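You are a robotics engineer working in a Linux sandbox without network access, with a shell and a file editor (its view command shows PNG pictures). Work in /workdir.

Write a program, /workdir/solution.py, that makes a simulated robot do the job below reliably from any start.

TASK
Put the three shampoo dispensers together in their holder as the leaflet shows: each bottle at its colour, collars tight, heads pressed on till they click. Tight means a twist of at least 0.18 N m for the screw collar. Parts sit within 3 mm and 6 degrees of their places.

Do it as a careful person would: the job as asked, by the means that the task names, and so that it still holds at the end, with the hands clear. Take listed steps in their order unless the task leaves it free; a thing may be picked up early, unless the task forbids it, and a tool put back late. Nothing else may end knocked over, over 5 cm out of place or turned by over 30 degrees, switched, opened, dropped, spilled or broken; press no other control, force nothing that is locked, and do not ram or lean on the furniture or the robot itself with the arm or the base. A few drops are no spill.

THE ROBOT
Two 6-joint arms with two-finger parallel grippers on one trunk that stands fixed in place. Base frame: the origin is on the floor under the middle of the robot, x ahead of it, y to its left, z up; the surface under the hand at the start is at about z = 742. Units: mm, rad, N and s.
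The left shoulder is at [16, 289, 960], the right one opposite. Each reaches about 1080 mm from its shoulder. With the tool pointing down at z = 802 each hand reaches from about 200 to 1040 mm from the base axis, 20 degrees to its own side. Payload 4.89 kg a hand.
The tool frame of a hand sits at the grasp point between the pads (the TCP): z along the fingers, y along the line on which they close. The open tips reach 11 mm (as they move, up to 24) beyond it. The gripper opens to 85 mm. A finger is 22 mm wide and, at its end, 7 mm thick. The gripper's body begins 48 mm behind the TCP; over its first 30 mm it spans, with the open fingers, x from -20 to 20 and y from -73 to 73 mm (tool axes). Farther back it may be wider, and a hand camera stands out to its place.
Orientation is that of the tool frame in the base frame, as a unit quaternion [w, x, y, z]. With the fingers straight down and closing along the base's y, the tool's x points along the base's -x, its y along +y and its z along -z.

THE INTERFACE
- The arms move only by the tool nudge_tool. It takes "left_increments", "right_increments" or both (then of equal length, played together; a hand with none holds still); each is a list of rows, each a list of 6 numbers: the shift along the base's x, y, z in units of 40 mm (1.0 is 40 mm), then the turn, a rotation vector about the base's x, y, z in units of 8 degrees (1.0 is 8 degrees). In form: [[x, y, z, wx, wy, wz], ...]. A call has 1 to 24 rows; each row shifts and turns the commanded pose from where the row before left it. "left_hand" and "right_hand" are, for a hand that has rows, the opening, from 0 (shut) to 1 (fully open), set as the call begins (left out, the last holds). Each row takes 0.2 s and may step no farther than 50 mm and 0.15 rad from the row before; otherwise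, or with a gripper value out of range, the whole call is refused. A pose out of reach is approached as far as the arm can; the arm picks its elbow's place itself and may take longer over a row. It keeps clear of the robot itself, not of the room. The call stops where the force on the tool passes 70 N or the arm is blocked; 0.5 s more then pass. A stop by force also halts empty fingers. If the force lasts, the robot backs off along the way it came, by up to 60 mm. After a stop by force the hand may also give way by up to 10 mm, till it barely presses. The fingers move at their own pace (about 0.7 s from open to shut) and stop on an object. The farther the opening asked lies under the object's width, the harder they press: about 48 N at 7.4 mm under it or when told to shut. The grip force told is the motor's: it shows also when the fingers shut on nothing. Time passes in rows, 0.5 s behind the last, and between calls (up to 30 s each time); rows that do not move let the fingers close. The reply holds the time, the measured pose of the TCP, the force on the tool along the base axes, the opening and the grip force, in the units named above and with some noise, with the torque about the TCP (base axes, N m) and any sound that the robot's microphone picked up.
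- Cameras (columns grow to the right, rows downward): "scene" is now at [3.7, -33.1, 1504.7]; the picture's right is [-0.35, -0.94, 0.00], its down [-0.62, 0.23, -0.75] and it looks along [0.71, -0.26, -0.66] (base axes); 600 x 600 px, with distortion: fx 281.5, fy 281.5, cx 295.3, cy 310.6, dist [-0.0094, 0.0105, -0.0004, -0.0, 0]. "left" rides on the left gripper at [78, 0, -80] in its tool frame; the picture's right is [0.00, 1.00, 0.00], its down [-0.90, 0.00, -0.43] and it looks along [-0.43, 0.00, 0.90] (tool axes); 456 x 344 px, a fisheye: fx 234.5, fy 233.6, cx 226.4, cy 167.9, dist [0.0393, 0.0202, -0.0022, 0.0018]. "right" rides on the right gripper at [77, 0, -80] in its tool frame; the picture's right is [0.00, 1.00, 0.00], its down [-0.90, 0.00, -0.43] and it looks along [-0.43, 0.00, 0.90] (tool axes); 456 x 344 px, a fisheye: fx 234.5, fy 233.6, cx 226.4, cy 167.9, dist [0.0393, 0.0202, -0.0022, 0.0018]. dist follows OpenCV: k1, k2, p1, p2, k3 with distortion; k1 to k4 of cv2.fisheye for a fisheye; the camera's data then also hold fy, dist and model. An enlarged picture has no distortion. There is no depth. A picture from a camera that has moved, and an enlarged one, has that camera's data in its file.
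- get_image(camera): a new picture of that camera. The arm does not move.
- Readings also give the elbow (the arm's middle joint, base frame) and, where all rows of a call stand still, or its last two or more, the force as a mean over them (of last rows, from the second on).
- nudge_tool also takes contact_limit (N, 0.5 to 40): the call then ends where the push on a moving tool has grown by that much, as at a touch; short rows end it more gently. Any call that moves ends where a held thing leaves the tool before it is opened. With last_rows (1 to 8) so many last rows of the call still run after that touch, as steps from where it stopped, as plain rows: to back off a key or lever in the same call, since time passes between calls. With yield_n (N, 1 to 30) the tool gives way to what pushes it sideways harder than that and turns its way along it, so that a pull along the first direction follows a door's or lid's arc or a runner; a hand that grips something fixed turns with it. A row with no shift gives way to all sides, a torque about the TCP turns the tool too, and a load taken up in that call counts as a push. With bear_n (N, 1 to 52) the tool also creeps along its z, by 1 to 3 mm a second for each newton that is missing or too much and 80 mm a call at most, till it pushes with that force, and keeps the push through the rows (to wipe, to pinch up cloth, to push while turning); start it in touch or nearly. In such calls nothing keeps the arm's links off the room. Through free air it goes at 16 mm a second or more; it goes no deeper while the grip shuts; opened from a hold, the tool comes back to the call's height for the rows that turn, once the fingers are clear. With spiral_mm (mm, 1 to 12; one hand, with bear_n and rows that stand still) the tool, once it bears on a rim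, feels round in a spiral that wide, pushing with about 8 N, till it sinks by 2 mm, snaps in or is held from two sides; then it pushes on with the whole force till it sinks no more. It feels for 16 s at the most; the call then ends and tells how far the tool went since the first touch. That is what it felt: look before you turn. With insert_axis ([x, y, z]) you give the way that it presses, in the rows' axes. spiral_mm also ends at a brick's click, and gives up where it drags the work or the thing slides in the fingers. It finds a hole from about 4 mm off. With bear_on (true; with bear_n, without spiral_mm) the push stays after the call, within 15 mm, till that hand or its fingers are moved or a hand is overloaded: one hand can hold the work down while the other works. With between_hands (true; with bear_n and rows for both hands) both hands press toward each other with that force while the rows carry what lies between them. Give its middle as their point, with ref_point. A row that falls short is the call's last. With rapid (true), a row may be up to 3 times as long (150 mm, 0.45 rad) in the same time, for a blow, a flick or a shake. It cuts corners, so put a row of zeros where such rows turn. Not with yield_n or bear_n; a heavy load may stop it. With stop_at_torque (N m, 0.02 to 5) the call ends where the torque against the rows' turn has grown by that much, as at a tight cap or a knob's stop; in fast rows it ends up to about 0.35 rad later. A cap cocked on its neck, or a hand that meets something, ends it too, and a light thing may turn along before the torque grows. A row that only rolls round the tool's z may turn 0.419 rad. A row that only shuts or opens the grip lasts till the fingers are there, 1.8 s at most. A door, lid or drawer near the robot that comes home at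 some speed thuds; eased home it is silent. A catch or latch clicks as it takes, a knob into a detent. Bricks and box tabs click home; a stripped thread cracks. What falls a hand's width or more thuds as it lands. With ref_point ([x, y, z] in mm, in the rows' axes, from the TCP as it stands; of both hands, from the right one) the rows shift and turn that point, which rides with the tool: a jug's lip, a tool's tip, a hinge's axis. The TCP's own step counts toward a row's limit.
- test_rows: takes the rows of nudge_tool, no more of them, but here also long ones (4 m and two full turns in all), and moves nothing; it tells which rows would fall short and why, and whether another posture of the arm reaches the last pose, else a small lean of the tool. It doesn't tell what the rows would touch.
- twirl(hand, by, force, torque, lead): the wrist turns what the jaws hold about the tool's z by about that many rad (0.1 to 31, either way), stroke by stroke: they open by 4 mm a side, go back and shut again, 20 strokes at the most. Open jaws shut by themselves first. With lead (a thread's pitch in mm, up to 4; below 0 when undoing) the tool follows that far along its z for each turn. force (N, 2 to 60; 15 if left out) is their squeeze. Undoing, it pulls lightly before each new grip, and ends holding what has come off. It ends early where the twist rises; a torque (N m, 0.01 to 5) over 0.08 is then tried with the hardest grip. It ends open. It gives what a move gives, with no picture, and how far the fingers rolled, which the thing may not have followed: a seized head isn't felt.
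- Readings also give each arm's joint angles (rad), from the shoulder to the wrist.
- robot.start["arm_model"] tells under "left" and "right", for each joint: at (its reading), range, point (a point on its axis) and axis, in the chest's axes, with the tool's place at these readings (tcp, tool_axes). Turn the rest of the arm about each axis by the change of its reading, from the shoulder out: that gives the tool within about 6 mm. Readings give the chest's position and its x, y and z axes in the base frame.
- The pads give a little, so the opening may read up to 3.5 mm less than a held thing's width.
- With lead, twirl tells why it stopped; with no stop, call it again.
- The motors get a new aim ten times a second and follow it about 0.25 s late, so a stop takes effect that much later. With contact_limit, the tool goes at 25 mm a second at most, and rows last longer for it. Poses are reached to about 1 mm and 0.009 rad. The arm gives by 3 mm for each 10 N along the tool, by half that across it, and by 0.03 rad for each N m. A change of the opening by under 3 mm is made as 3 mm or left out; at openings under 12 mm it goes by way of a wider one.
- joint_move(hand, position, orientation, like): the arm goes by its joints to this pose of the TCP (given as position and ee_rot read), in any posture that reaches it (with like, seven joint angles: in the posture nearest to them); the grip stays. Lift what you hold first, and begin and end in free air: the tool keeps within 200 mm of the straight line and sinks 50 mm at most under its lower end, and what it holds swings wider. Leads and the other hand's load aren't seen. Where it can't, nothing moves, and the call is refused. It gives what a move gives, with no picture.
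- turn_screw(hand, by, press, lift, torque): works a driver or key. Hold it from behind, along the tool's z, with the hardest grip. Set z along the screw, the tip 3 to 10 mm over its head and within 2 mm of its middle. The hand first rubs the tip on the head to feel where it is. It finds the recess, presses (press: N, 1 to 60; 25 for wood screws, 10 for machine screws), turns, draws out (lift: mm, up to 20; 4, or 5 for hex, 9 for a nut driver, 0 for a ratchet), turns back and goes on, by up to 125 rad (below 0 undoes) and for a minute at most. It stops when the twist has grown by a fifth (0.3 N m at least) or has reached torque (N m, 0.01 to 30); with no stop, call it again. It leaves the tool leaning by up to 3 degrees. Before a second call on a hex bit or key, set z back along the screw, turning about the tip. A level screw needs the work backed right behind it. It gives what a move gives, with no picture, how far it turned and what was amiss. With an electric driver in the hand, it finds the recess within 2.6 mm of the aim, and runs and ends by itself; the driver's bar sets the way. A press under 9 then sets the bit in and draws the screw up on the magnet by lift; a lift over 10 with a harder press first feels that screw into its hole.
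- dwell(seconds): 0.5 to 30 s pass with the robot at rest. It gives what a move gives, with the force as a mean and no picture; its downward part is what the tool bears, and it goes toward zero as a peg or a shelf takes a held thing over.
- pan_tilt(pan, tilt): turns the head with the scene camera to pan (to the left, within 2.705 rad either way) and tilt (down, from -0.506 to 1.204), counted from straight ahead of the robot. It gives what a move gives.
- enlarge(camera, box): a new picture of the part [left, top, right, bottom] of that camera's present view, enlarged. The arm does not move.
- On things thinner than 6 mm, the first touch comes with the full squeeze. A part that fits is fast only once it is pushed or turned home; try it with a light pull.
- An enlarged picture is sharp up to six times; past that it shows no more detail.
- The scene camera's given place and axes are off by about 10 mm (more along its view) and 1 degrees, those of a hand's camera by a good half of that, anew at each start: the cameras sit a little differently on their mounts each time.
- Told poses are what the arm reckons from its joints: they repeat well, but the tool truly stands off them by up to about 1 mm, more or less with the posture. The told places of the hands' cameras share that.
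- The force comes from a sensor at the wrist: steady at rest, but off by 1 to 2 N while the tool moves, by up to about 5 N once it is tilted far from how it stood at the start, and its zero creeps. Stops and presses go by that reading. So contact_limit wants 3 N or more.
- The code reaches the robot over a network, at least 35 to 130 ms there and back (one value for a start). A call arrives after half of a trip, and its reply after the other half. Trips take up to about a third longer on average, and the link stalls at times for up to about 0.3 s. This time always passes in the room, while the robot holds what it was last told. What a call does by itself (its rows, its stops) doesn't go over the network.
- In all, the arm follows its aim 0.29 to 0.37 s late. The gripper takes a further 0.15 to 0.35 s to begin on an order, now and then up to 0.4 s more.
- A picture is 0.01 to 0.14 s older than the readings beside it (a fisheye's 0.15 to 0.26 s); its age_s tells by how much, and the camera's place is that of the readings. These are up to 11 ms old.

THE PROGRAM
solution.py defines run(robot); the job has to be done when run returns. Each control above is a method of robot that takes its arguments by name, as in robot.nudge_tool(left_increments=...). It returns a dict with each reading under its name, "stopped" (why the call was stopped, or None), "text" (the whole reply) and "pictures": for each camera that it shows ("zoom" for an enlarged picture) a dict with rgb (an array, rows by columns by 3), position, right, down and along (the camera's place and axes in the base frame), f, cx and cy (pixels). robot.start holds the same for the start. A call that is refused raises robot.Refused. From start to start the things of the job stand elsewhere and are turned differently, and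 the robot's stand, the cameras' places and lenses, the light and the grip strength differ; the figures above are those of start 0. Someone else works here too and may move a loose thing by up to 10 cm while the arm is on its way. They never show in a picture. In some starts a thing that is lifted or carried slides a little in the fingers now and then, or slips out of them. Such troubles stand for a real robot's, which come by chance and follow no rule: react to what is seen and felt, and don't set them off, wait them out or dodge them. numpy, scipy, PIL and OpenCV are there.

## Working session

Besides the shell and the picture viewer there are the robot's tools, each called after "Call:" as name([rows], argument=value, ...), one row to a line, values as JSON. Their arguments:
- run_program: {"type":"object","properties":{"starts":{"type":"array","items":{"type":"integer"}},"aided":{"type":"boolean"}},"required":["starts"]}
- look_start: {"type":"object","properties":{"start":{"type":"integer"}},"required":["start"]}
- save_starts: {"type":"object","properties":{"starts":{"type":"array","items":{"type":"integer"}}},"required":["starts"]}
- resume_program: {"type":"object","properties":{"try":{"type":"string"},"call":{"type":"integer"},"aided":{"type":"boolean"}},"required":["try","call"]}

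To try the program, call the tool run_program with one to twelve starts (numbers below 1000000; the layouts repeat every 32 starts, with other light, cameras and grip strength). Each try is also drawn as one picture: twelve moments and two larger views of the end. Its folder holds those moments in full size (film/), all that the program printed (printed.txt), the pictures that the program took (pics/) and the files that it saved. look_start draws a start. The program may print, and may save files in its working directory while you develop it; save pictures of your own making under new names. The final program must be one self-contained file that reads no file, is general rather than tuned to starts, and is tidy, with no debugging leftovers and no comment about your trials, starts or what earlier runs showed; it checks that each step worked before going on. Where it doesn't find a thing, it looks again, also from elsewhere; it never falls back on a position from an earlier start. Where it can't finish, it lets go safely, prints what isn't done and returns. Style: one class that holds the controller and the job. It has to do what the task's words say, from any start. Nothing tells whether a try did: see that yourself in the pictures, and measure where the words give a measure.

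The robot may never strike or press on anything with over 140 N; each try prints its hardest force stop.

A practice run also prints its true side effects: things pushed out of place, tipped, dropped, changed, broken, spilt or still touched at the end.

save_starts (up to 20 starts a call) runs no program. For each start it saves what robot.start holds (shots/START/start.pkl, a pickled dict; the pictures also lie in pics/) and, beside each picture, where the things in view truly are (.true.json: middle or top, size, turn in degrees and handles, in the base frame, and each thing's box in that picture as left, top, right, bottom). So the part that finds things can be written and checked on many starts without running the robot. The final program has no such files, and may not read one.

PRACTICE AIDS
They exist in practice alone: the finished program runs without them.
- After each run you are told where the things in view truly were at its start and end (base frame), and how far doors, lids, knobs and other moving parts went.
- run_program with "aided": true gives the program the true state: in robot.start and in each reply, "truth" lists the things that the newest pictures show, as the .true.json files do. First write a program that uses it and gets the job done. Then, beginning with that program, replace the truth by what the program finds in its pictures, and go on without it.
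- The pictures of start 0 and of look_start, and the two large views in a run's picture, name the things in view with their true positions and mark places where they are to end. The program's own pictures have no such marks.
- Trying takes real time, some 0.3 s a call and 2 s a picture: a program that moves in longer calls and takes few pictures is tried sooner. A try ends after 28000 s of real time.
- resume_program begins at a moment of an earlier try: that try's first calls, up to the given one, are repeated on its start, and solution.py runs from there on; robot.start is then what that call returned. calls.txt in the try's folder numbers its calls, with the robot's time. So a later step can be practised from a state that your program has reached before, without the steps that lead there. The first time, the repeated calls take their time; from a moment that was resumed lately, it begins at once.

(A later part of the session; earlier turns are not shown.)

```bash
cd /workdir; cat src/a_head.py src/b_shapes.py src/c_arm.py
```

```text
"""Puts three shampoo dispensers together in their holder: bottles, pumps, collars, heads.

Every thing is modelled as a few convex pieces. Their edges are searched for and fitted in the
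pictures, and the same pieces tell what hides what and where the arms must not go.
Lengths are in mm, angles in degrees unless noted, and poses are 4 x 4 matrices in the base frame.
"""
from itertools import islice, permutations, product
from types import SimpleNamespace as Record

import cv2
import numpy as np
from numpy.linalg import inv, norm
from scipy.optimize import least_squares
from scipy.spatial import ConvexHull
from scipy.spatial.transform import Rotation


def pose(shift=(0, 0, 0), turn=(0, 0, 0)):
    """The pose with this position and this rotation vector."""
    matrix = np.eye(4)
    matrix[:3, :3] = cv2.Rodrigues(np.radians(turn))[0]
    matrix[:3, 3] = shift
    return matrix


def raised(height):
    return pose((0, 0, height))


def spun(angle):
    return pose(turn=(0, 0, angle))


def attitude(heading, lean):
    """A tool that points down, leant about its closing line; with lean above 0 its camera is underneath."""
    return spun(heading) @ pose(turn=(0, 180 - lean, 0))


def turn_between(start, end):
    """The rotation vector that takes one pose to another."""
    return Rotation.from_matrix(end[..., :3, :3] @ start[..., :3, :3].swapaxes(-1, -2)).as_rotvec(degrees=True)


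def placed(frame, points):
    """Points given in a frame (or in a stack of frames), as seen from outside it."""
    return np.atleast_2d(points) @ frame[..., :3, :3].swapaxes(-1, -2) + frame[..., None, :3, 3]


def unit(vectors):
    return vectors / (norm(vectors, axis=-1, keepdims=True) + 1e-9)


def grid(half, step):
    """Level offsets that cover a square, the nearest first."""
    line = np.arange(-np.ceil(half / step - 0.5), half / step + 0.5) * step
    points = np.stack(np.meshgrid(line, line, 0.0), -1).reshape(-1, 3)
    return points[np.argsort(norm(points, axis=1), kind="stable")]


def loft(*sections):
    """Corners of a solid through sections (z, radius) or (z, corner radius, half x, half y)."""
    angles = np.radians(np.arange(3.75, 360, 7.5))
    circle = np.c_[np.cos(angles), np.sin(angles)]
    rings = [(circle * r + np.sign(circle) * (np.array(half or r) - r), z) for z, r, *half in sections]
    return np.unique(np.vstack([np.insert(ring, 2, z, axis=1) for ring, z in rings]), axis=0)


def block(xs, ys, zs):
    return np.array(list(product(xs, ys, zs)), float)


def ring(radius, z, facing=1):
    """A circle drawn on a face that looks up or down."""
    angles = np.radians(np.arange(0, 360, 7.5))
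    return np.c_[radius * np.cos(angles), radius * np.sin(angles), 0 * angles + z], (0, 0, facing)


def patch(frame, half_x, half_y):
    """A rectangle drawn in the xy plane of a frame."""
    return placed(frame, block((-half_x, half_x), (-half_y, half_y), [0])[[0, 1, 3, 2]]), frame[:3, 2]


def model(pieces, marks=(), step=3, crisp=True, **facts):
    """A shape: the planes of its pieces, fewer planes that bound them, and points along its edges.

    marks are outlines drawn on its faces; without crisp, they are the only edges to be trusted.
    """
    sides = [attitude(a, lean)[:3, 2] for a in range(0, 360, 45) for lean in (0, 45, 90, 135, 180)]
    planes, bounds, edges = [], [], []
    for corners in pieces:
        hull = ConvexHull(corners)
        planes.append(np.unique(hull.equations.round(4), axis=0))
        ways = np.unique(np.vstack([sides, planes[-1][:0 if len(planes[-1]) > 8 else 8, :3]]).round(4), axis=0)
        bounds.append(np.c_[ways, -(corners @ ways.T).max(0)])
        for face, (triangle, beside) in enumerate(zip(hull.simplices, hull.neighbors)):
            for k, other in enumerate(beside):
                normals = hull.equations[[face, other], :3]
                if crisp and other > face and normals[0] @ normals[1] < 0.9999:
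                    edges.append((*corners[np.delete(triangle, k)], *normals))
    for line, normal in marks:
        edges += [(a, b, normal, normal) for a, b in zip(line, np.roll(line, 1, axis=0))]
    samples = []
    for a, b, first, second in edges:
        count = int(np.ceil(norm(b - a) / step))
        samples += [(a + (b - a) * (i + 0.5) / count, (b - a) / count, first, second) for i in range(count)]
    samples, corners = np.array(samples), np.vstack(pieces)
    skin = samples[np.unique((samples[:, 0] / 15).round(), axis=0, return_index=True)[1], 0]
    middle = np.array([0, 0, corners[:, 2].max() / 2])
    return Record(planes=planes, bounds=bounds, samples=samples, corners=corners, skin=skin, middle=middle,
                  radius=norm(corners - middle, axis=1).max(), step=step, **facts)


HANDS = {"left": 1, "right": -1}
HUES = {"pink": 332, "blue": 212, "yellow": 49}
POCKETS = {"pink": -82, "blue": 0, "yellow": 82}
HEADINGS = np.arange(0, 360, 15)
LEANS = np.array([-55, -45, -35, -25, -12, 0, 12, 25, 35, 45, 55, 65])
UPRIGHT = (0, 0, 0)

# spots: points that show a colour (None: the thing's own).
# rests: the ways it can lie, upright first, as (x, y, z turns; the turn about the vertical after which it looks the same).
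# bands: where it may be gripped, as (lowest and highest free level, width, headings or None for all).
# seat: its height over the thing below when set on; depth: how far it dips over or into that thing.
BOTTLE = model(
    [loft((0, 8.3, 24.2, 24.2), (3, 8.3, 24.9, 24.9), (96.6, 8.3, 24.9, 24.9), (100.5, 8.3, 23.8, 23.8),
          (102.5, 8.2, 22.5, 22.5), (107.1, 13.6)), loft((107.1, 13.6), (123.2, 13.6), (124, 12.7))],
    [ring(9.6, 124), ring(8.05, 122.5)]
    + [patch(spun(a) @ pose((0, -25.1, 67.4), (90, 0, 0)), 15.1, 22.05) for a in range(0, 360, 90)],
    step=4, name="bottle", spots=[((x, y, 98), None) for x in (-14, 14) for y in (-14, 14)],
    rests=[(UPRIGHT, 90), ((0, 90, 0), 360)], bands=[(80, 44, 50, (0, 90, 180, 270)), (109, 128, 27, None)],
    seat=10, depth=30)
PUMP = model(
    [loft((0, 3.55), (78, 3.55)), loft((78, 3.55), (86, 7.5), (112, 7.5)), loft((112, 13), (114, 13)),
     loft((114, 6), (142.8, 6), (144, 4.8))],
    name="pump", spots=[((0, 0, z), None) for z in (95, 130)],
    rests=[(UPRIGHT, 0), ((0, 85, 0), 360)], bands=[(120, 142, 12, None)], seat=12, depth=112)
COLLAR = model(
    [loft((0, 18.17), (17, 18.17), (18, 17.2))], [ring(6.85, 18), ring(14.5, 0, -1)],
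    name="collar", spots=[((0, 0, 9), None)],
    rests=[(UPRIGHT, 0), ((0, 90, 0), 360), ((0, 180, 0), 0)], bands=[(3, 15, 36, None)], seat=108, depth=36)
HEAD = model(
    [loft((0, 12.5), (20, 12.55), (22, 10.55)),
     loft(*[(17.05 + side * z, r, 15.4 + r, 2.95 + r) for z, r in ((3.4, 0.4), (3, 1.1), (2.3, 1.5)) for side in (-1, 1)])
     + (17, 0, 0)],
    name="head", spots=[((0, 0, 14), None), ((26, 0, 17), None)],
    rests=[(UPRIGHT, 360), ((90, 14, 0), 360), ((-90, 14, 0), 360), ((180, 0, 0), 360)],
    bands=[(4, 18, 25, (345, 0, 15, 165, 180, 195))], seat=131, depth=13)
HOLDER = model(
    [block((-125, 125), (-45, 45), (0, 40))],
    [patch(pose((x, y, 40.3)), 27, 5) for x in POCKETS.values() for y in (-36, 36)],
    step=4, crisp=False, name="holder", rests=[(UPRIGHT, 360)],
    spots=[((x, y, 40), colour) for colour, x in POCKETS.items() for y in (-36, 36)])
LEAFLET = model(
    [np.r_[block((-210, 210), (-96, -93), [3]), block((-210, 210), (55, 58), [265])], block((-210, 210), (-96, 96), (0, 3))]
    + [np.r_[block((x, x + 3), (-93, 85), [3]), block((x, x + 3), [23], [204])] for x in (-128, 125)],
    step=10, name="leaflet", spots=[], rests=[(UPRIGHT, 360)])
TRAY = model(
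    [loft((0, 10, 130, 160), (14, 10, 130, 160))], step=10, name="tray", rests=[(UPRIGHT, 180)],
    spots=[(way * (130 + out, 160 + out, 0), shade) for way in grid(1, 1)[1:] for out, shade in ((-22, "dark"), (22, "light"))])
RIM = model([block((-130, 130), (side * 155, side * 160), (0, 14)) for side in (-1, 1)]
            + [block((side * 125, side * 130), (-160, 160), (0, 14)) for side in (-1, 1)], step=100)
SOCKET = model([loft((0, 8.5), (55, 8.5))])
FINGER = model([block((-11.5, 11.5), (-0.5, 8), (-38, 1)),
                np.r_[block((-12, 12), (0, 14), [-20]), block((-20, 20), (-12, 30), [-62])]])
# The wall at the end of the bench, with its drawers and switches, as it stands to the leaflet.
WALL = model([block((-900, -585), (-900, 900), (0, 1200)), block((-900, -450), (185, 900), (250, 680)),
              block((-900, -500), (-220, 120), (520, 800))], step=500)


class Assembler:
    """The controller and the job. A step that fails raises RuntimeError and is tried anew."""

    ARM_BASE = np.array([60, 420, 960.2])
    MATCH = 0.52            # share of a model's edges that a picture has to bear out
    STAND_OFF = 60          # from where a hand looks at what it is about to grip
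    LIFT = 72               # how far a part is lifted straight up
    HOVER = 14              # gap under a part before it is lowered
    THREAD_PITCH = 3
    COLLAR_HOME = 111       # a tight collar's foot over its bottle's
    TIGHT = 0.38            # N m while turning, which leaves over 0.18 at rest
    PRESS_LIMIT = 55        # N

    def __init__(self, robot):
        self.robot = robot
        self.reading = dict(robot.start)
        self.lens = robot.start["pictures"]
        self.mount = {hand: inv(self.tool(hand)) @ self.camera_pose(self.lens[hand]) for hand in HANDS}
        self.mount_error = {camera: np.eye(4) for camera in self.lens}
        self.table = 742.0
        self.holder, self.leaflet = self.new(HOLDER), self.new(LEAFLET)
        self.trays = [self.new(TRAY) for _ in range(2)]
        self.parts = [self.new(BOTTLE, colour) for colour in HUES]
        self.parts += [self.new(*kind) for kind in ((PUMP, "white"), (COLLAR, "black"), (HEAD, "white")) for _ in HUES]
        self.fixtures = []
        self.held = None
        self.active, self.home, self.way_out = None, {}, None
        self.clicks = 0
        self.setbacks = 0
        self.chance = np.random.default_rng(0)

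    # ---------------------------------------------------------------- what is known of the things

    @staticmethod
    def new(shape, colour=None, at=None):
        """A thing. stack: the colour of the dispenser it is set into; fast: it needs no more work there."""
        return Record(shape=shape, colour=colour, pose=at, stack=None, fast=False, fallen=False, last_seen=None,
                      view=None)

    def known(self, but=()):
        things = [self.holder, self.leaflet, *self.parts, *self.fixtures]
        return [thing for thing in things if thing.pose is not None and not any(thing is other for other in but)]

    def stacked(self, colour=None):
        """The parts set into one dispenser, or into any, from the bottom up."""
        return [part for part in self.parts if part.stack and colour in (None, part.stack)]

    @staticmethod
    def middle(thing):
        return placed(thing.pose, thing.shape.middle)[0]

    @staticmethod
    def level(frame, position=None):
        """A pose stood exactly upright, where it is or at another position."""
        return pose(frame[:3, 3] if position is None else position, (0, 0, np.degrees(np.arctan2(frame[1, 0], frame[0, 0]))))

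    @staticmethod
    def rests(shape):
        """The poses in which a shape lies with its middle over the origin, each with its period."""
        found = []
        for (x, y, z), period in shape.rests:
            turned = spun(z) @ pose(turn=(0, y, 0)) @ pose(turn=(x, 0, 0)) @ pose(-shape.middle)
            found.append((raised(-placed(turned, shape.corners)[:, 2].min()) @ turned, period))
        return found

    def ground(self, point):
        """The point of the table or tray under a point."""
        on_tray = any((abs(placed(inv(tray.pose), point)[0, :2]) < (130, 160)).all()
                      for tray in self.trays if tray.pose is not None)
        return np.r_[point[:2], self.table + 4 * on_tray]

    @staticmethod
    def distance(points, things, within=110):
        """About how far each point is from the nearest of the things."""
        gaps = np.full(len(points), float(within))
        for thing in things:
            local = placed(inv(thing.pose), points)
            near = ((local > thing.shape.corners.min(0) - within) & (local < thing.shape.corners.max(0) + within)).all(1)
            for planes in thing.shape.bounds:
                gaps[near] = np.minimum(gaps[near], (local[near] @ planes[:, :3].T + planes[:, 3]).max(1))
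        return gaps

    # ---------------------------------------------------------------- the arms' geometry

    @staticmethod
    def tip(opening):
        """How far the finger tips reach beyond the TCP."""
        return np.sqrt(57.15 ** 2 - (opening / 2 - 5) ** 2) - 32.5

    def joints(self, hand, tools):
        """Swing, shoulder, elbow, pitch, tilt and roll (rad, as of a left arm) for tool poses; out of reach, stretched."""
        mirror = np.diag([1, HANDS[hand], 1, 1])
        x, y, z, tcp = np.moveaxis((mirror @ tools.reshape(-1, 4, 4) @ mirror)[:, :3], -1, 0)
        wrist = tcp - 242 * z - self.ARM_BASE
        with np.errstate(invalid="ignore"):
            swing = np.arctan2(wrist[:, 1], wrist[:, 0]) + np.arcsin(134 / norm(wrist[:, :2], axis=1))
            out = np.c_[np.cos(swing), np.sin(swing), 0 * swing]
            side = np.cross((0, 0, 1), out)
            link = unit(np.cross(z, side))
            far, high = ((wrist - 100 * link) * out).sum(1), (wrist - 100 * link)[:, 2]
            elbow = np.arccos(np.minimum((far ** 2 + high ** 2 - 425 ** 2 - 392 ** 2) / (2 * 425 * 392), 1))
        shoulder = np.arctan2(far, high) - np.arctan2(392 * np.sin(elbow), 425 + 392 * np.cos(elbow))
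        return np.c_[swing, shoulder, elbow, np.arctan2(link[:, 2], (link * out).sum(1)),
                     np.arcsin((z * side).sum(1)), np.arctan2(-(link * y).sum(1), -(link * x).sum(1))]

    def posture(self, hand, joints):
        """The tool poses at these joint angles, and the centres and radii of balls that cover the arm."""
        cos, sin = np.cos(joints.T)[..., None], np.sin(joints.T)[..., None]
        up, bend = np.array([0, 0, 1]), joints[:, 1:2] + joints[:, 2:3]
        out = np.hstack([cos[0], sin[0], 0 * cos[0]])
        side = np.cross(up, out)
        elbow = self.ARM_BASE + 425 * (out * sin[1] + up * cos[1])
        forearm = 392 * (out * np.sin(bend) + up * np.cos(bend))
        link = out * cos[3] + up * sin[3]
        z = (out * sin[3] - up * cos[3]) * cos[4] + side * sin[4]
        x = -link * cos[5] - np.cross(link, z) * sin[5]
        wrist = elbow + forearm - 134 * side + 100 * link
        tools = np.tile(np.eye(4), (len(joints), 1, 1))
        tools[:, :3] = np.stack([x, np.cross(z, x), z, wrist + 242 * z], -1)
        centres = [elbow + forearm * k / 8 - 10 * side for k in range(9)]
        centres += [elbow - 140 * side, elbow + forearm - 70 * side, wrist - 100 * link, wrist]
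        mirror = np.diag([1, HANDS[hand], 1, 1])
        return mirror @ tools @ mirror, np.stack(centres, 1) @ mirror[:3, :3], np.r_[62, [54] * 7, 60, 75, 60, 64, 64]

    def fingers(self, tool, opening):
        return [self.new(FINGER, at=tool @ spun(a) @ pose((0, opening / 2, self.tip(opening)))) for a in (0, 180)]

    def gripper(self, opening):
        """Balls (x, y, z, radius) that cover the gripper and its camera, in the tool frame."""
        tip, pad = self.tip(opening), opening / 2
        finger = [(x, pad + 4, tip - z, 5) for x in (-7, 7) for z in (4, 12)]
        finger += [(0, pad + 6, tip - 24, 13), (0, pad + 10, tip - 42, 17), (0, pad / 2 + 28, tip - 62, 24)]
        body = [(0, 0, -85, 46), (0, 0, -130, 60), (0, 0, -180, 54), (48, 0, -98, 22), (83, 0, -91, 36)]
        return np.vstack([finger, np.multiply(finger, (1, -1, 1, 1)), body])

    def crowding(self, hand, joints, opening, but=(), laden=False):
        """How near the arm comes to things at each set of joint angles; infinite where it would touch."""
        balls = self.gripper(opening)
        if self.held:
            but = (*but, self.held.part)
        if laden:
            balls = np.vstack([balls, np.insert(placed(self.held.grip, self.held.part.shape.skin), 3, 9, axis=1)])
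        tools, arm, radii = self.posture(hand, joints)
        centres, radii = np.hstack([arm, placed(tools, balls[:, :3])]), np.r_[radii, balls[:, 3]]
        gaps = self.distance(centres.reshape(-1, 3), self.known(but)).reshape(centres.shape[:2])
        other = next(name for name in HANDS if name != hand)
        resting = placed(self.tool(other), [(0, 0, -40), (0, 0, -140), (0, 0, -240), (90, 0, -100), (100, 0, -240)])
        floor = self.table + (280 if self.leaflet.pose is None else 0)
        gaps = np.min([gaps, centres[..., 2] - floor, norm(centres[:, :, None] - resting, axis=3).min(2) - 85], 0) - radii
        return np.where(gaps > 0, 0.3 * np.exp(-abs(gaps) / (3 + radii / 6)), np.inf).sum(1)

    def strain(self, hand, tools, opening, but=(), laden=False):
        """How near each tool pose comes to things and to the arm's limits; infinite where it can't be taken."""
        joints = self.joints(hand, tools)
        usable = ((joints > (-1.6, -1.2, 0.22, -0.95, -1.1, -2.95)) & (joints < (1.6, 1.9, 2.75, 1.25, 1.1, 2.95))).all(1)
        costs = np.where(usable, 3 * np.maximum(0.55 - joints[:, 2], 0) + 3 * np.maximum(abs(joints[:, 5]) - 2.7, 0), np.inf)
        costs[usable] += self.crowding(hand, joints[usable], opening, but, laden)
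        return costs

    # ---------------------------------------------------------------- moving

    def call(self, control, **arguments):
        try:
            reply = getattr(self.robot, control)(**arguments)
        except self.robot.Refused as refusal:
            raise RuntimeError(f"{control} was refused: {refusal}") from refusal
        self.reading.update(reply)
        self.clicks += "snap" in str(reply.get("heard"))
        if self.held:
            self.held.part.pose = self.tool(self.held.hand) @ self.held.grip
        return reply

    def tool(self, hand):
        turn = Rotation.from_quat(np.roll(self.reading[hand + "_ee_rot"], -1))
        return pose(self.reading[hand + "_position"], turn.as_rotvec(degrees=True))

    def opening(self, hand):
        return self.reading[hand + "_gripper_width"]

    def carries(self, hand):
        return bool(self.held) and self.held.hand == hand

    def play(self, hand, path, opening=None, still=0, **options):
        """Moves a hand by the steps between the poses of a path; returns the last reply."""
        path = np.array([*path, *[path[-1]] * still])
        rows = np.c_[np.diff(path[:, :3, 3], axis=0) / 40, turn_between(path[:-1], path[1:]) / 8].round(6).tolist()
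        if opening is not None and not self.carries(hand):
            options[hand + "_hand"] = float(np.clip(opening / 85, 0, 1))
        for first in range(0, len(rows), 24):
            reply = self.call("nudge_tool", **{hand + "_increments": rows[first:first + 24]}, **options)
            self.check_hold()
            if reply["stopped"]:
                break
        return reply

    def line(self, hand, goal, step=25, start=None, **options):
        """Moves a hand straight to a pose, or by as much as that lies from the given start."""
        start = self.tool(hand) if start is None else start
        shift, turn = (goal - start)[:3, 3], turn_between(start, goal)
        shares = np.linspace(0, 1, int(max(norm(shift) / step, norm(turn) / 6)) + 2)
        about = pose(-start[:3, 3]) @ start
        return self.play(hand, [pose(start[:3, 3] + shift * k, turn * k) @ about for k in shares], **options)

    def shift(self, hand, by, **options):
        return self.line(hand, pose(by), start=np.eye(4), **options)

    def settle(self, hand, goal, **options):
        """Moves a hand straight through free air to a pose, and shifts it till its tips or its load's foot are there."""
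        point, tolerance = (self.held.grip, 0.7) if self.held else (raised(20), 1.2)
        stopped = self.line(hand, goal, still=1, **options)["stopped"]
        for _ in range(3):
            miss = ((goal - self.tool(hand)) @ point)[:3, 3]
            if stopped or norm(miss) > 5:
                raise RuntimeError(f"the {hand} hand did not get to its place")
            if norm(miss * (1, 1, 0.5)) < tolerance:
                break
            stopped = self.shift(hand, miss, still=1)["stopped"]

    def grip(self, hand, opening):
        return self.play(hand, [np.eye(4)], opening, still=1)

    def route(self, hand, goal, opening):
        """A free way to a tool pose, led by the joints; the arm lifts at either end and swings aside as far as it must."""
        ends = self.joints(hand, np.array([self.tool(hand), goal]))
        best, least, (swing, shoulder) = None, np.inf, np.eye(6)[:2]
        heights = (0, 0.05, 0.12, 0.2, 0.32, 0.5)
        for *lifts, aside in sorted(product(heights, heights, (0, -0.12, -0.25, 0.15)), key=lambda way: norm(way, 1)):
            detour = 3 * (sum(lifts) + abs(aside))
            if detour > least:
                break
            first, last = ends - np.outer(lifts, shoulder)
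            stops = [ends[0], first, (first + last) / 2 + aside * swing, last, ends[1]]
            legs = [np.linspace(a, b, int(np.ceil(norm((b - a) * (80, 70, 40, 25, 25, 18)))), False)
                    for a, b in zip(stops, stops[1:])]
            path = np.vstack([*legs, ends[1]])
            costs = self.crowding(hand, path, opening, laden=self.carries(hand))
            leaving = min(np.isfinite(costs).argmax(), len(legs[0]) + 1)
            cost = detour + costs[leaving:].sum() / 8
            if cost < least:
                best, least = path, cost
        if best is None:
            raise RuntimeError(f"there is no free way for the {hand} hand")
        return self.posture(hand, best)[0]

    def travel(self, hand, goal, opening=None):
        """Takes a hand round whatever is in the way to a pose, after parking the other one."""
        self.withdraw()
        if self.active != hand:
            self.park()
        self.active = hand
        path = self.route(hand, goal, max(self.opening(hand), opening or 0))
        rows = [path[0]]
        for here, ahead in zip(path, path[1:]):
            if norm((ahead - rows[-1])[:3, 3]) > 44 or norm(turn_between(rows[-1], ahead)) > 8.3:
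                rows.append(here)
        if self.play(hand, [*rows, goal], opening, still=2)["stopped"] or norm((goal - self.tool(hand))[:3, 3]) > 10:
            raise RuntimeError(f"the {hand} hand was held up on its way")

    def withdraw(self):
        """Backs the working hand out of where it has reached in: upward with a part, else along its opened fingers."""
        opening, self.way_out = self.way_out, None
        if opening and self.held:
            self.shift(self.active, (0, 0, max(self.held.clear - self.held.part.pose[2, 3], 0)), step=12)
        elif opening:
            self.grip(self.active, opening)
            self.shift(self.active, -self.STAND_OFF * self.tool(self.active)[:3, 2], step=15, still=2)

    def park(self):
        if self.active:
            self.travel(self.active, self.home[self.active])
        self.active = None

    def raise_hands(self):
        """Lifts both hands high over the bench, out of the head's view and of each other's way."""
        for hand in HANDS:
            swing = np.clip(self.joints(hand, self.tool(hand))[0, 0], -0.12, 0.1)
            self.home[hand] = self.posture(hand, np.array([(swing, 0.1, 1.15, 0, 0, 0)]))[0][0]
            self.shift(hand, (0, 0, max(self.table + 360 - self.tool(hand)[2, 3], 0)), step=40)
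            self.active = hand
            self.park()
```

```bash
cd /workdir; cat src/d_vision.py src/e_find.py
```

```text
    # ---------------------------------------------------------------- reading pictures

    @staticmethod
    def camera_pose(picture):
        axes = Rotation.from_matrix(np.c_[picture["right"], picture["down"], picture["along"]])
        return pose(picture["position"], axes.as_rotvec(degrees=True))

    def look(self, camera, point, radius):
        """An enlarged picture of what lies within a radius of a point."""
        lens = self.lens[camera]
        centre, size = np.array([lens["cx"], lens["cy"]]), np.array(lens["rgb"].shape[1::-1])
        if camera == "scene":
            x, y, z = local = point - lens["position"]
            self.call("pan_tilt", pan=float(np.arctan2(y, x)), tilt=float(min(np.arctan2(-z, np.hypot(x, y)), 1.2)))
            self.call("dwell", seconds=0.5)
            half = lens["f"] * radius / norm(local)
        else:
            local = placed(inv(self.tool(camera) @ self.mount[camera] @ self.mount_error[camera]), point)[0]
            centre = centre + lens["f"] * np.arccos(unit(local)[2]) * unit(local[:2])
            half = lens["f"] * np.arctan(radius / norm(local))
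        half = int(np.clip(half, 36, size.min() / 2 - 1))
        centre = np.clip(centre, half, size - 1 - half).astype(int)
        reply = self.call("enlarge", camera=camera, box=np.r_[centre - half, centre + half].tolist())
        return self.make_view(camera, reply["pictures"]["zoom"], point)

    def make_view(self, camera, picture, aim):
        """A picture with its camera, its colours, its field of edge directions and the fingers that stand in it."""
        rgb = cv2.GaussianBlur(np.asarray(picture["rgb"], np.float32), (0, 0), 0.9)
        dx, dy = (cv2.Scharr(rgb, cv2.CV_32F, k, 1 - k, scale=1 / 32) for k in (1, 0))
        field = np.dstack([(dx * dx - dy * dy).sum(2), (2 * dx * dy).sum(2), (dx * dx + dy * dy).sum(2)])
        fingers = self.fingers(self.tool(camera), self.opening(camera)) if camera in HANDS else []
        return Record(camera=camera, told=self.camera_pose(picture), f=picture["f"], size=np.array(rgb.shape[1::-1]),
                      centre=np.array([picture["cx"], picture["cy"]]), aim=aim, fingers=fingers, field=field,
                      hsv=cv2.cvtColor(cv2.blur(rgb, (3, 3)), cv2.COLOR_RGB2HSV),
                      grain=12 * np.percentile(field[..., 2], 20) + 0.5)

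    def eye(self, view):
        return view.told @ self.mount_error[view.camera]

    def project(self, view, points):
        eye = self.eye(view).astype(np.float32)
        local = (points.astype(np.float32) - eye[:3, 3]) @ eye[:3, :3]
        return local[..., :2] / np.maximum(local[..., 2:], 1) * np.float32(view.f) + view.centre.astype(np.float32)

    def sample(self, view, image, points):
        """The values of an image where a table of points appears."""
        return cv2.remap(image, self.project(view, points), None, cv2.INTER_LINEAR)

    @staticmethod
    def in_sight(points, eye, things, margin=1):
        """Which points can be seen from the eye past these things, each taken larger by the margin."""
        free = np.ones(len(points), bool)
        for thing in things:
            local = placed(inv(thing.pose), np.vstack([points, eye]))
            starts, rays = local[:-1], local[-1] - local[:-1]
            near = norm(np.cross(starts - thing.shape.middle, unit(rays)), axis=1) < thing.shape.radius
            for planes in thing.shape.planes if near.any() else ():
                slope = rays[near] @ planes[:, :3].T + 1e-9
                cut = -(starts[near] @ planes[:, :3].T + planes[:, 3] - margin) / slope
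                enter, leave = np.where(slope < 0, cut, 0).max(1), np.where(slope > 0, cut, 1).min(1)
                free[near] &= np.maximum(enter, 0) >= leave
        return free

    def outline(self, thing, eye):
        """Points and pieces of line along the edges that a thing turns to the eye."""
        points, lines, first, second = (thing.shape.samples @ thing.pose[:3, :3].T).swapaxes(0, 1)
        points = points + thing.pose[:3, 3]
        front, back = (((eye - points) * normal).sum(1) > 0 for normal in (first, second))
        bend = (first * second).sum(1)
        drawn = bend > 0.9999
        keep = (front != back) | front & (drawn | (bend < 0.85))
        keep[keep] = self.in_sight((points + 2 * first * drawn[:, None])[keep], eye, [thing], -0.3)
        return points[keep], lines[keep]

    def seen_edges(self, things, view):
        """The edges of things in a view: points, the way across each, their lengths, and the share in sight."""
        eye = self.eye(view)[:3, 3]
        outlines = [self.outline(thing, eye) for thing in things]
        points, lines = (np.vstack(part) for part in zip(*outlines))
        across = np.cross(lines, unit(points - eye))
        pixels = self.project(view, points)
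        seen = ((pixels > 3) & (pixels < view.size - 4)).all(1)
        others = [thing for thing in self.known(things) if not thing.shape is things[0].shape is LEAFLET]
        seen &= self.in_sight(points, eye, others + view.fingers)
        if len(things) > 1:
            seen &= self.in_sight(points, eye, things, -0.3)
        length = norm(across, axis=1)
        return points[seen], unit(across[seen]), length[seen], length[seen].sum() / length[:len(outlines[0][0])].sum()

    def edge_weights(self, view, points, across):
        """What to multiply the edge field by to get the strength of edges that run as these do."""
        along = np.cross(across, unit(points - self.eye(view)[:3, 3]))
        x, y = unit(self.project(view, points + along) - self.project(view, points)).T
        return np.c_[y * y - x * x, -2 * x * y]

    def match(self, view, points, across, blur):
        """How far across each model edge the picture has an edge, and how sure that is."""
        pixel = norm(points.mean(0) - self.eye(view)[:3, 3]) / view.f
        blur = max(blur, 0.9 * pixel, 0.2)
        offsets = np.arange(-3 * blur, 3.01 * blur, 3 * blur / np.ceil(4 * blur / pixel))
        field = self.sample(view, view.field, points[:, None] + offsets[:, None] * across[:, None])
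        power = np.maximum((field[..., :2] * self.edge_weights(view, points, across)[:, None]).sum(2), 0)
        before, at, after = power[:, :-2], power[:, 1:-1], power[:, 2:]
        peak = (at > before) & (at >= after)
        where = offsets[1:-1] + peak * (offsets[1] - offsets[0]) * (after - before) / (4 * at - 2 * before - 2 * after + 1e-6)
        weight = peak * at ** 2 / (at ** 2 + view.grain ** 2) * np.exp(-0.5 * (where / blur) ** 2)
        return (weight * where).sum(1) / (weight.sum(1) + 1e-9), weight.max(1), blur

    def fit(self, things, views, spread, tries=1, axes=np.eye(4), blur=None):
        """Moves things as one body till their edges lie on those of the views; returns the share that do.

        spread: how far off the pose may be (three shifts, three turns), in the base's or the given axes.
        tries: from how many poses within that spread the fit sets out.
        blur: how far from its place an edge is looked for at first.
        """
        frame = pose(self.middle(things[0]) - axes[:3, 3]) @ axes
        starts = [inv(frame) @ thing.pose for thing in things]
        spread = np.maximum(spread, 1e-3)
        blurs = np.r_[np.geomspace(blur or 0.7 * things[0].shape.step, 0.25, 8), 0.2, 0.2]

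        def apply(change):
            for thing, start in zip(things, starts):
                thing.pose = frame @ pose(change[:3], change[3:]) @ start

        results = []
        for attempt in range(tries):
            change = self.chance.normal(size=6) * spread * (attempt > 1)
            for blur in blurs[4 * (attempt == 1):]:
                apply(change)
                normal, gradient, found, total = np.diag(spread ** -2), -change / spread ** 2, 0, 1e-9
                for view in views:
                    points, across, length, share = self.seen_edges(things, view)
                    if len(points) < 12:
                        continue
                    offset, sure, width = self.match(view, points, across, blur)
                    lever = np.radians(np.cross(points - self.middle(things[0]), across))
                    rows = np.c_[across @ frame[:3, :3], lever @ frame[:3, :3]]
                    weighted = rows.T * (60 * sure * length / length.sum() / width ** 2)
                    normal, gradient = normal + weighted @ rows, gradient + weighted @ offset
                    found, total = found + sure @ length, total + length.sum() * max(1, 0.2 / share)
                change = change + np.linalg.solve(normal, gradient)
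            results.append((found / total - 0.003 * norm(change / spread) ** 2, change))
        score, change = max(results, key=lambda result: result[0])
        apply(change)
        return score

    def colour_share(self, thing, view, shifts=np.zeros((1, 3))):
        """The share of a thing's spots that show its colours, for each shift of the thing."""
        if not thing.shape.spots:
            return np.ones(len(shifts))
        spots, colours = zip(*thing.shape.spots)
        values = self.sample(view, view.hsv, placed(thing.pose, np.array(spots))[:, None] + shifts)
        level, good = values[..., 2].mean(0), []
        for colour, (hue, saturation, value) in zip(colours, values.swapaxes(1, 2)):
            colour = colour or thing.colour
            if colour in HUES:
                good.append((abs((hue - HUES[colour] + 180) % 360 - 180) < 24) & (saturation > 0.2))
            else:
                good.append({"white": (value > 60) & (saturation < 0.35), "black": (value < 150) & (value * saturation < 40),
                             "dark": value < 0.87 * level, "light": value > 1.05 * level}[colour])
        return np.mean(good, axis=0)

    def candidates(self, thing, view, centre, half, rests):
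        """Poses round a centre, resting in one of the given ways, whose outlines the view bears out best."""
        shape, eye = thing.shape, self.eye(view)[:3, 3]
        distance = norm(centre - eye)
        field = cv2.GaussianBlur(view.field, (0, 0), max(0.3 * shape.step * view.f / distance, 0.6))
        field = field[..., :2] / (field[..., 2:] + view.grain)
        tile = 2 * half / (2 * np.ceil(half / (0.35 * distance) - 0.5) + 1)
        shifts, found = grid(tile / 2, shape.step), []
        for corner, (rest, period) in product(centre + grid(half - 1, tile), rests):
            for yaw in np.linspace(0, period, int(np.radians(period) * shape.radius / shape.step / 2.2) + 1, False):
                probe = Record(shape=shape, colour=thing.colour, pose=pose(corner, (0, 0, yaw)) @ rest)
                tried = shifts[self.colour_share(probe, view, shifts) > 0.6]
                if not len(tried):
                    continue
                points, lines = self.outline(probe, eye)
                across = np.cross(lines, unit(points - eye))
                run = np.cumsum(norm(across, axis=1))
                chosen = np.searchsorted(run, (np.arange(60) + 0.5) / 60 * run[-1])
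                weights = self.edge_weights(view, points[chosen], unit(across[chosen]))
                values = self.sample(view, field, np.float32(points[chosen]) + np.float32(tried[:, None]))
                scores = values.reshape(len(tried), -1) @ weights.ravel() / 60
                found += [(scores[k], tried[k], probe.pose) for k in np.argsort(-scores)[:60] if scores[k] > 0.2]
        best = []
        for score, shift, start in sorted(found, key=lambda entry: -entry[0]):
            trial = pose(shift) @ start
            close = [other for other in best if norm(placed(trial - other, shape.middle)) < 2.5 * shape.step]
            if len(close) < 2 and all(norm((trial - other)[:3, :3]) > 0.6 for other in close):
                best.append(trial)
                yield trial

    # ---------------------------------------------------------------- finding things

    def detect(self, thing, views, half, rough=False):
        """Searches views for a thing, round the points they aim at. rough: heights and camera aren't well known."""
        shape, thing.pose = thing.shape, None
        tilt = 8 if thing.fallen else 1 if rough else 0.3
        spread = (20, 20, 20 if rough else 6 if thing.fallen else 1, tilt, tilt, 10)
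        rests = self.rests(shape)[:None if thing.fallen else 1]
        others = [tray for tray in self.trays if tray.pose is not None] if shape is TRAY else self.known([*self.fixtures, self.leaflet]) * (shape is not HOLDER)

        def vacant(trial):
            return self.distance(placed(trial, shape.middle), others)[0] > 3

        best, found = self.MATCH, (None, None)
        for view in views:
            centre, eye = self.ground(view.aim), self.eye(view)[:3, 3]
            for trial in islice(filter(vacant, self.candidates(thing, view, centre, half, rests)), 8):
                spot = np.r_[placed(trial, shape.middle)[0, :2], centre[2]]
                thing.pose = pose((spot - eye) * (self.ground(spot) - spot)[2] / (spot - eye)[2]) @ trial
                score = self.fit([thing], [view], spread)
                score -= max(0.6 - self.seen_edges([thing], view)[3], 0) + max(0.7 - self.colour_share(thing, view)[0], 0)
                if score > best and vacant(thing.pose):
                    best, found = score, (thing.pose, view)
        thing.pose, thing.view = found
        return thing.pose is not None

    def vantages(self, hand, point, distance, but=()):
        """Tool poses from which the hand's camera has a point in clear view, the camera's poses, and their costs."""
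        tools = np.array([attitude(heading, lean) for heading in HEADINGS for lean in LEANS[LEANS < 40]])
        tools[:, :3, 3] = point - placed(tools @ self.mount[hand], np.array([0, -0.1 * distance, distance]))[:, 0]
        eyes, costs = tools @ self.mount[hand], self.strain(hand, tools, 85)
        costs[tools[:, 2, 3] < self.table + 190] = np.inf
        around = point + grid(distance / 8, distance / 8) + (0, 0, 25)
        for k in np.flatnonzero(np.isfinite(costs)):
            costs[k] += 6 * np.mean(~self.in_sight(around, eyes[k, :3, 3], [thing for thing in self.known() if thing is self.leaflet]))
        return tools, eyes, costs

    def seek(self, things, centre, half, looks=2, rough=False):
        """Looks down with a hand's camera for things round a centre, each time from another side."""
        centre, stations = self.ground(centre), []
        size = max(thing.shape.radius for thing in things)
        for thing in things:
            thing.pose = None
        for _ in range(looks):
            choices = []
            for hand in HANDS:
                tools, eyes, costs = self.vantages(hand, centre + things[0].shape.middle, max(1.4 * (half + size), 330))
                costs += 3 * (1 + eyes[:, 2, 2]) + 0.3 * (hand != self.active) + norm(turn_between(self.tool(hand), tools), axis=1) / 300
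                for station in stations:
                    costs += 2 * np.exp(-norm(eyes[:, :3, 3] - station, axis=1) / 120)
                choices.append((costs.min(), hand, tools[costs.argmin()]))
            cost, hand, tool = min(choices)
            if np.isinf(cost):
                break
            self.travel(hand, tool, 85)
            view = self.look(hand, centre + things[0].shape.middle, half + size)
            stations.append(self.eye(view)[:3, 3])
            if all([self.detect(thing, [view], half, rough) for thing in things if thing.pose is None]):
                return True
        return False

    def calibrate(self, hand):
        """Finds how a hand's camera sits on its mount, and the holder, from views of the holder's stripes."""
        centre = placed(self.holder.pose, np.array([0, 0, 40]))[0]
        tools, eyes, costs = (np.concatenate(both) for both in zip(*(self.vantages(hand, centre, d) for d in (250, 330))))
        usable = costs < costs.min() + 0.7
        tools, eyes = tools[usable], eyes[usable]
        if len(tools) < 7:
            raise RuntimeError(f"the {hand} camera cannot be brought to the holder")
        traits, chosen = np.c_[eyes[:, :3, 3] / 150, eyes[:, :3, 0]], [eyes[:, 2, 2].argmin()]
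        while len(chosen) < 7:
            chosen.append(norm(traits[:, None] - traits[chosen], axis=2).min(1).argmax())
        sightings, stripes = [], HOLDER.samples[::4, 0]
        for tool in tools[chosen][self.joints(hand, tools[chosen])[:, 5].argsort()]:
            self.travel(hand, tool, 85)
            view, before = self.look(hand, centre, 160), self.holder.pose
            if self.detect(self.holder, [view], 70, rough=True):
                self.fit([self.holder], [view], (5, 5, 5, 3, 3, 3), blur=1)
                sightings.append((view, self.project(view, placed(self.holder.pose, stripes))))
            else:
                self.holder.pose = before
        start = self.level(self.holder.pose)

        def misfit(change):
            self.mount_error[hand] = pose(change[:3], change[3:6])
            self.holder.pose = start @ pose(change[6:9], (0, 0, change[9]))
            errors = [self.project(view, placed(self.holder.pose, stripes)) - seen for view, seen in sightings]
            return np.r_[np.ravel(errors), change[:6] / (4, 4, 8, 0.6, 0.6, 0.6)]

        errors = misfit(least_squares(lambda change: misfit(change - 100), np.full(10, 100.0), loss="soft_l1", diff_step=1e-4).x - 100)
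        if len(sightings) < 5 or np.percentile(abs(errors), 95) > 2.5:
            raise RuntimeError("the views of the holder do not agree")
        self.table = self.holder.pose[2, 3]

    def place_wall(self, gap):
        """Puts the wall where it belongs to the leaflet, but no nearer than the gap to the arms as they are parked."""
        wall = self.new(WALL, at=self.level(self.leaflet.pose))
        for hand in HANDS:
            _, (centres,), radii = self.posture(hand, self.joints(hand, self.home[hand]))
            wall.pose = wall.pose @ pose((min(0, *self.distance(centres, [wall]) - radii - gap), 0, 0))
        self.fixtures = [wall]

    def survey(self):
        """Finds the holder and the leaflet, calibrates the hands' cameras, and finds the trays and the parts."""
        ahead = placed(spun(np.degrees(self.reading["head pan, tilt"][0])), np.array([830, 0, self.table]))[0]
        if not any(self.spot(self.holder, centre, 200) or self.seek([self.holder], centre, 200, 1, rough=True)
                   for centre in ahead + grid(220, 220)[[0, 1, 4, 0, 2, 3]]):
            raise RuntimeError("the holder is not to be seen")
        if not any(self.spot(self.leaflet, centre, 160) for centre in placed(self.holder.pose, grid(120, 120) + (0, 260, 0))):
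            raise RuntimeError("the leaflet is not to be seen")
        self.place_wall(30)
        for hand in sorted(HANDS, key=lambda hand: hand != self.active):
            self.persist(self.calibrate, hand)
        closer = self.new(LEAFLET)
        if self.seek([closer], self.middle(self.leaflet), 60):
            self.leaflet.pose = closer.pose
            self.place_wall(5)
        for tray, side in zip(self.trays, (-1, 1)):
            if not any(self.seek([tray], centre, 90) for centre in placed(self.leaflet.pose, grid(130, 130) + (300 * side, -280, 0))):
                raise RuntimeError("a tray is not to be seen")
            self.fixtures.append(self.new(RIM, at=tray.pose))
        for part in self.parts:
            if self.detect(part, [tray.view for tray in self.trays], 200) and part.shape is PUMP:
                self.fixtures.append(self.new(SOCKET, at=part.pose))

    def spot(self, thing, centre, half):
        """Looks with the head for a thing round a centre."""
        view = self.look("scene", self.ground(centre) + thing.shape.middle, half + 0.8 * thing.shape.radius)
        return self.detect(thing, [view], half, rough=True)
```

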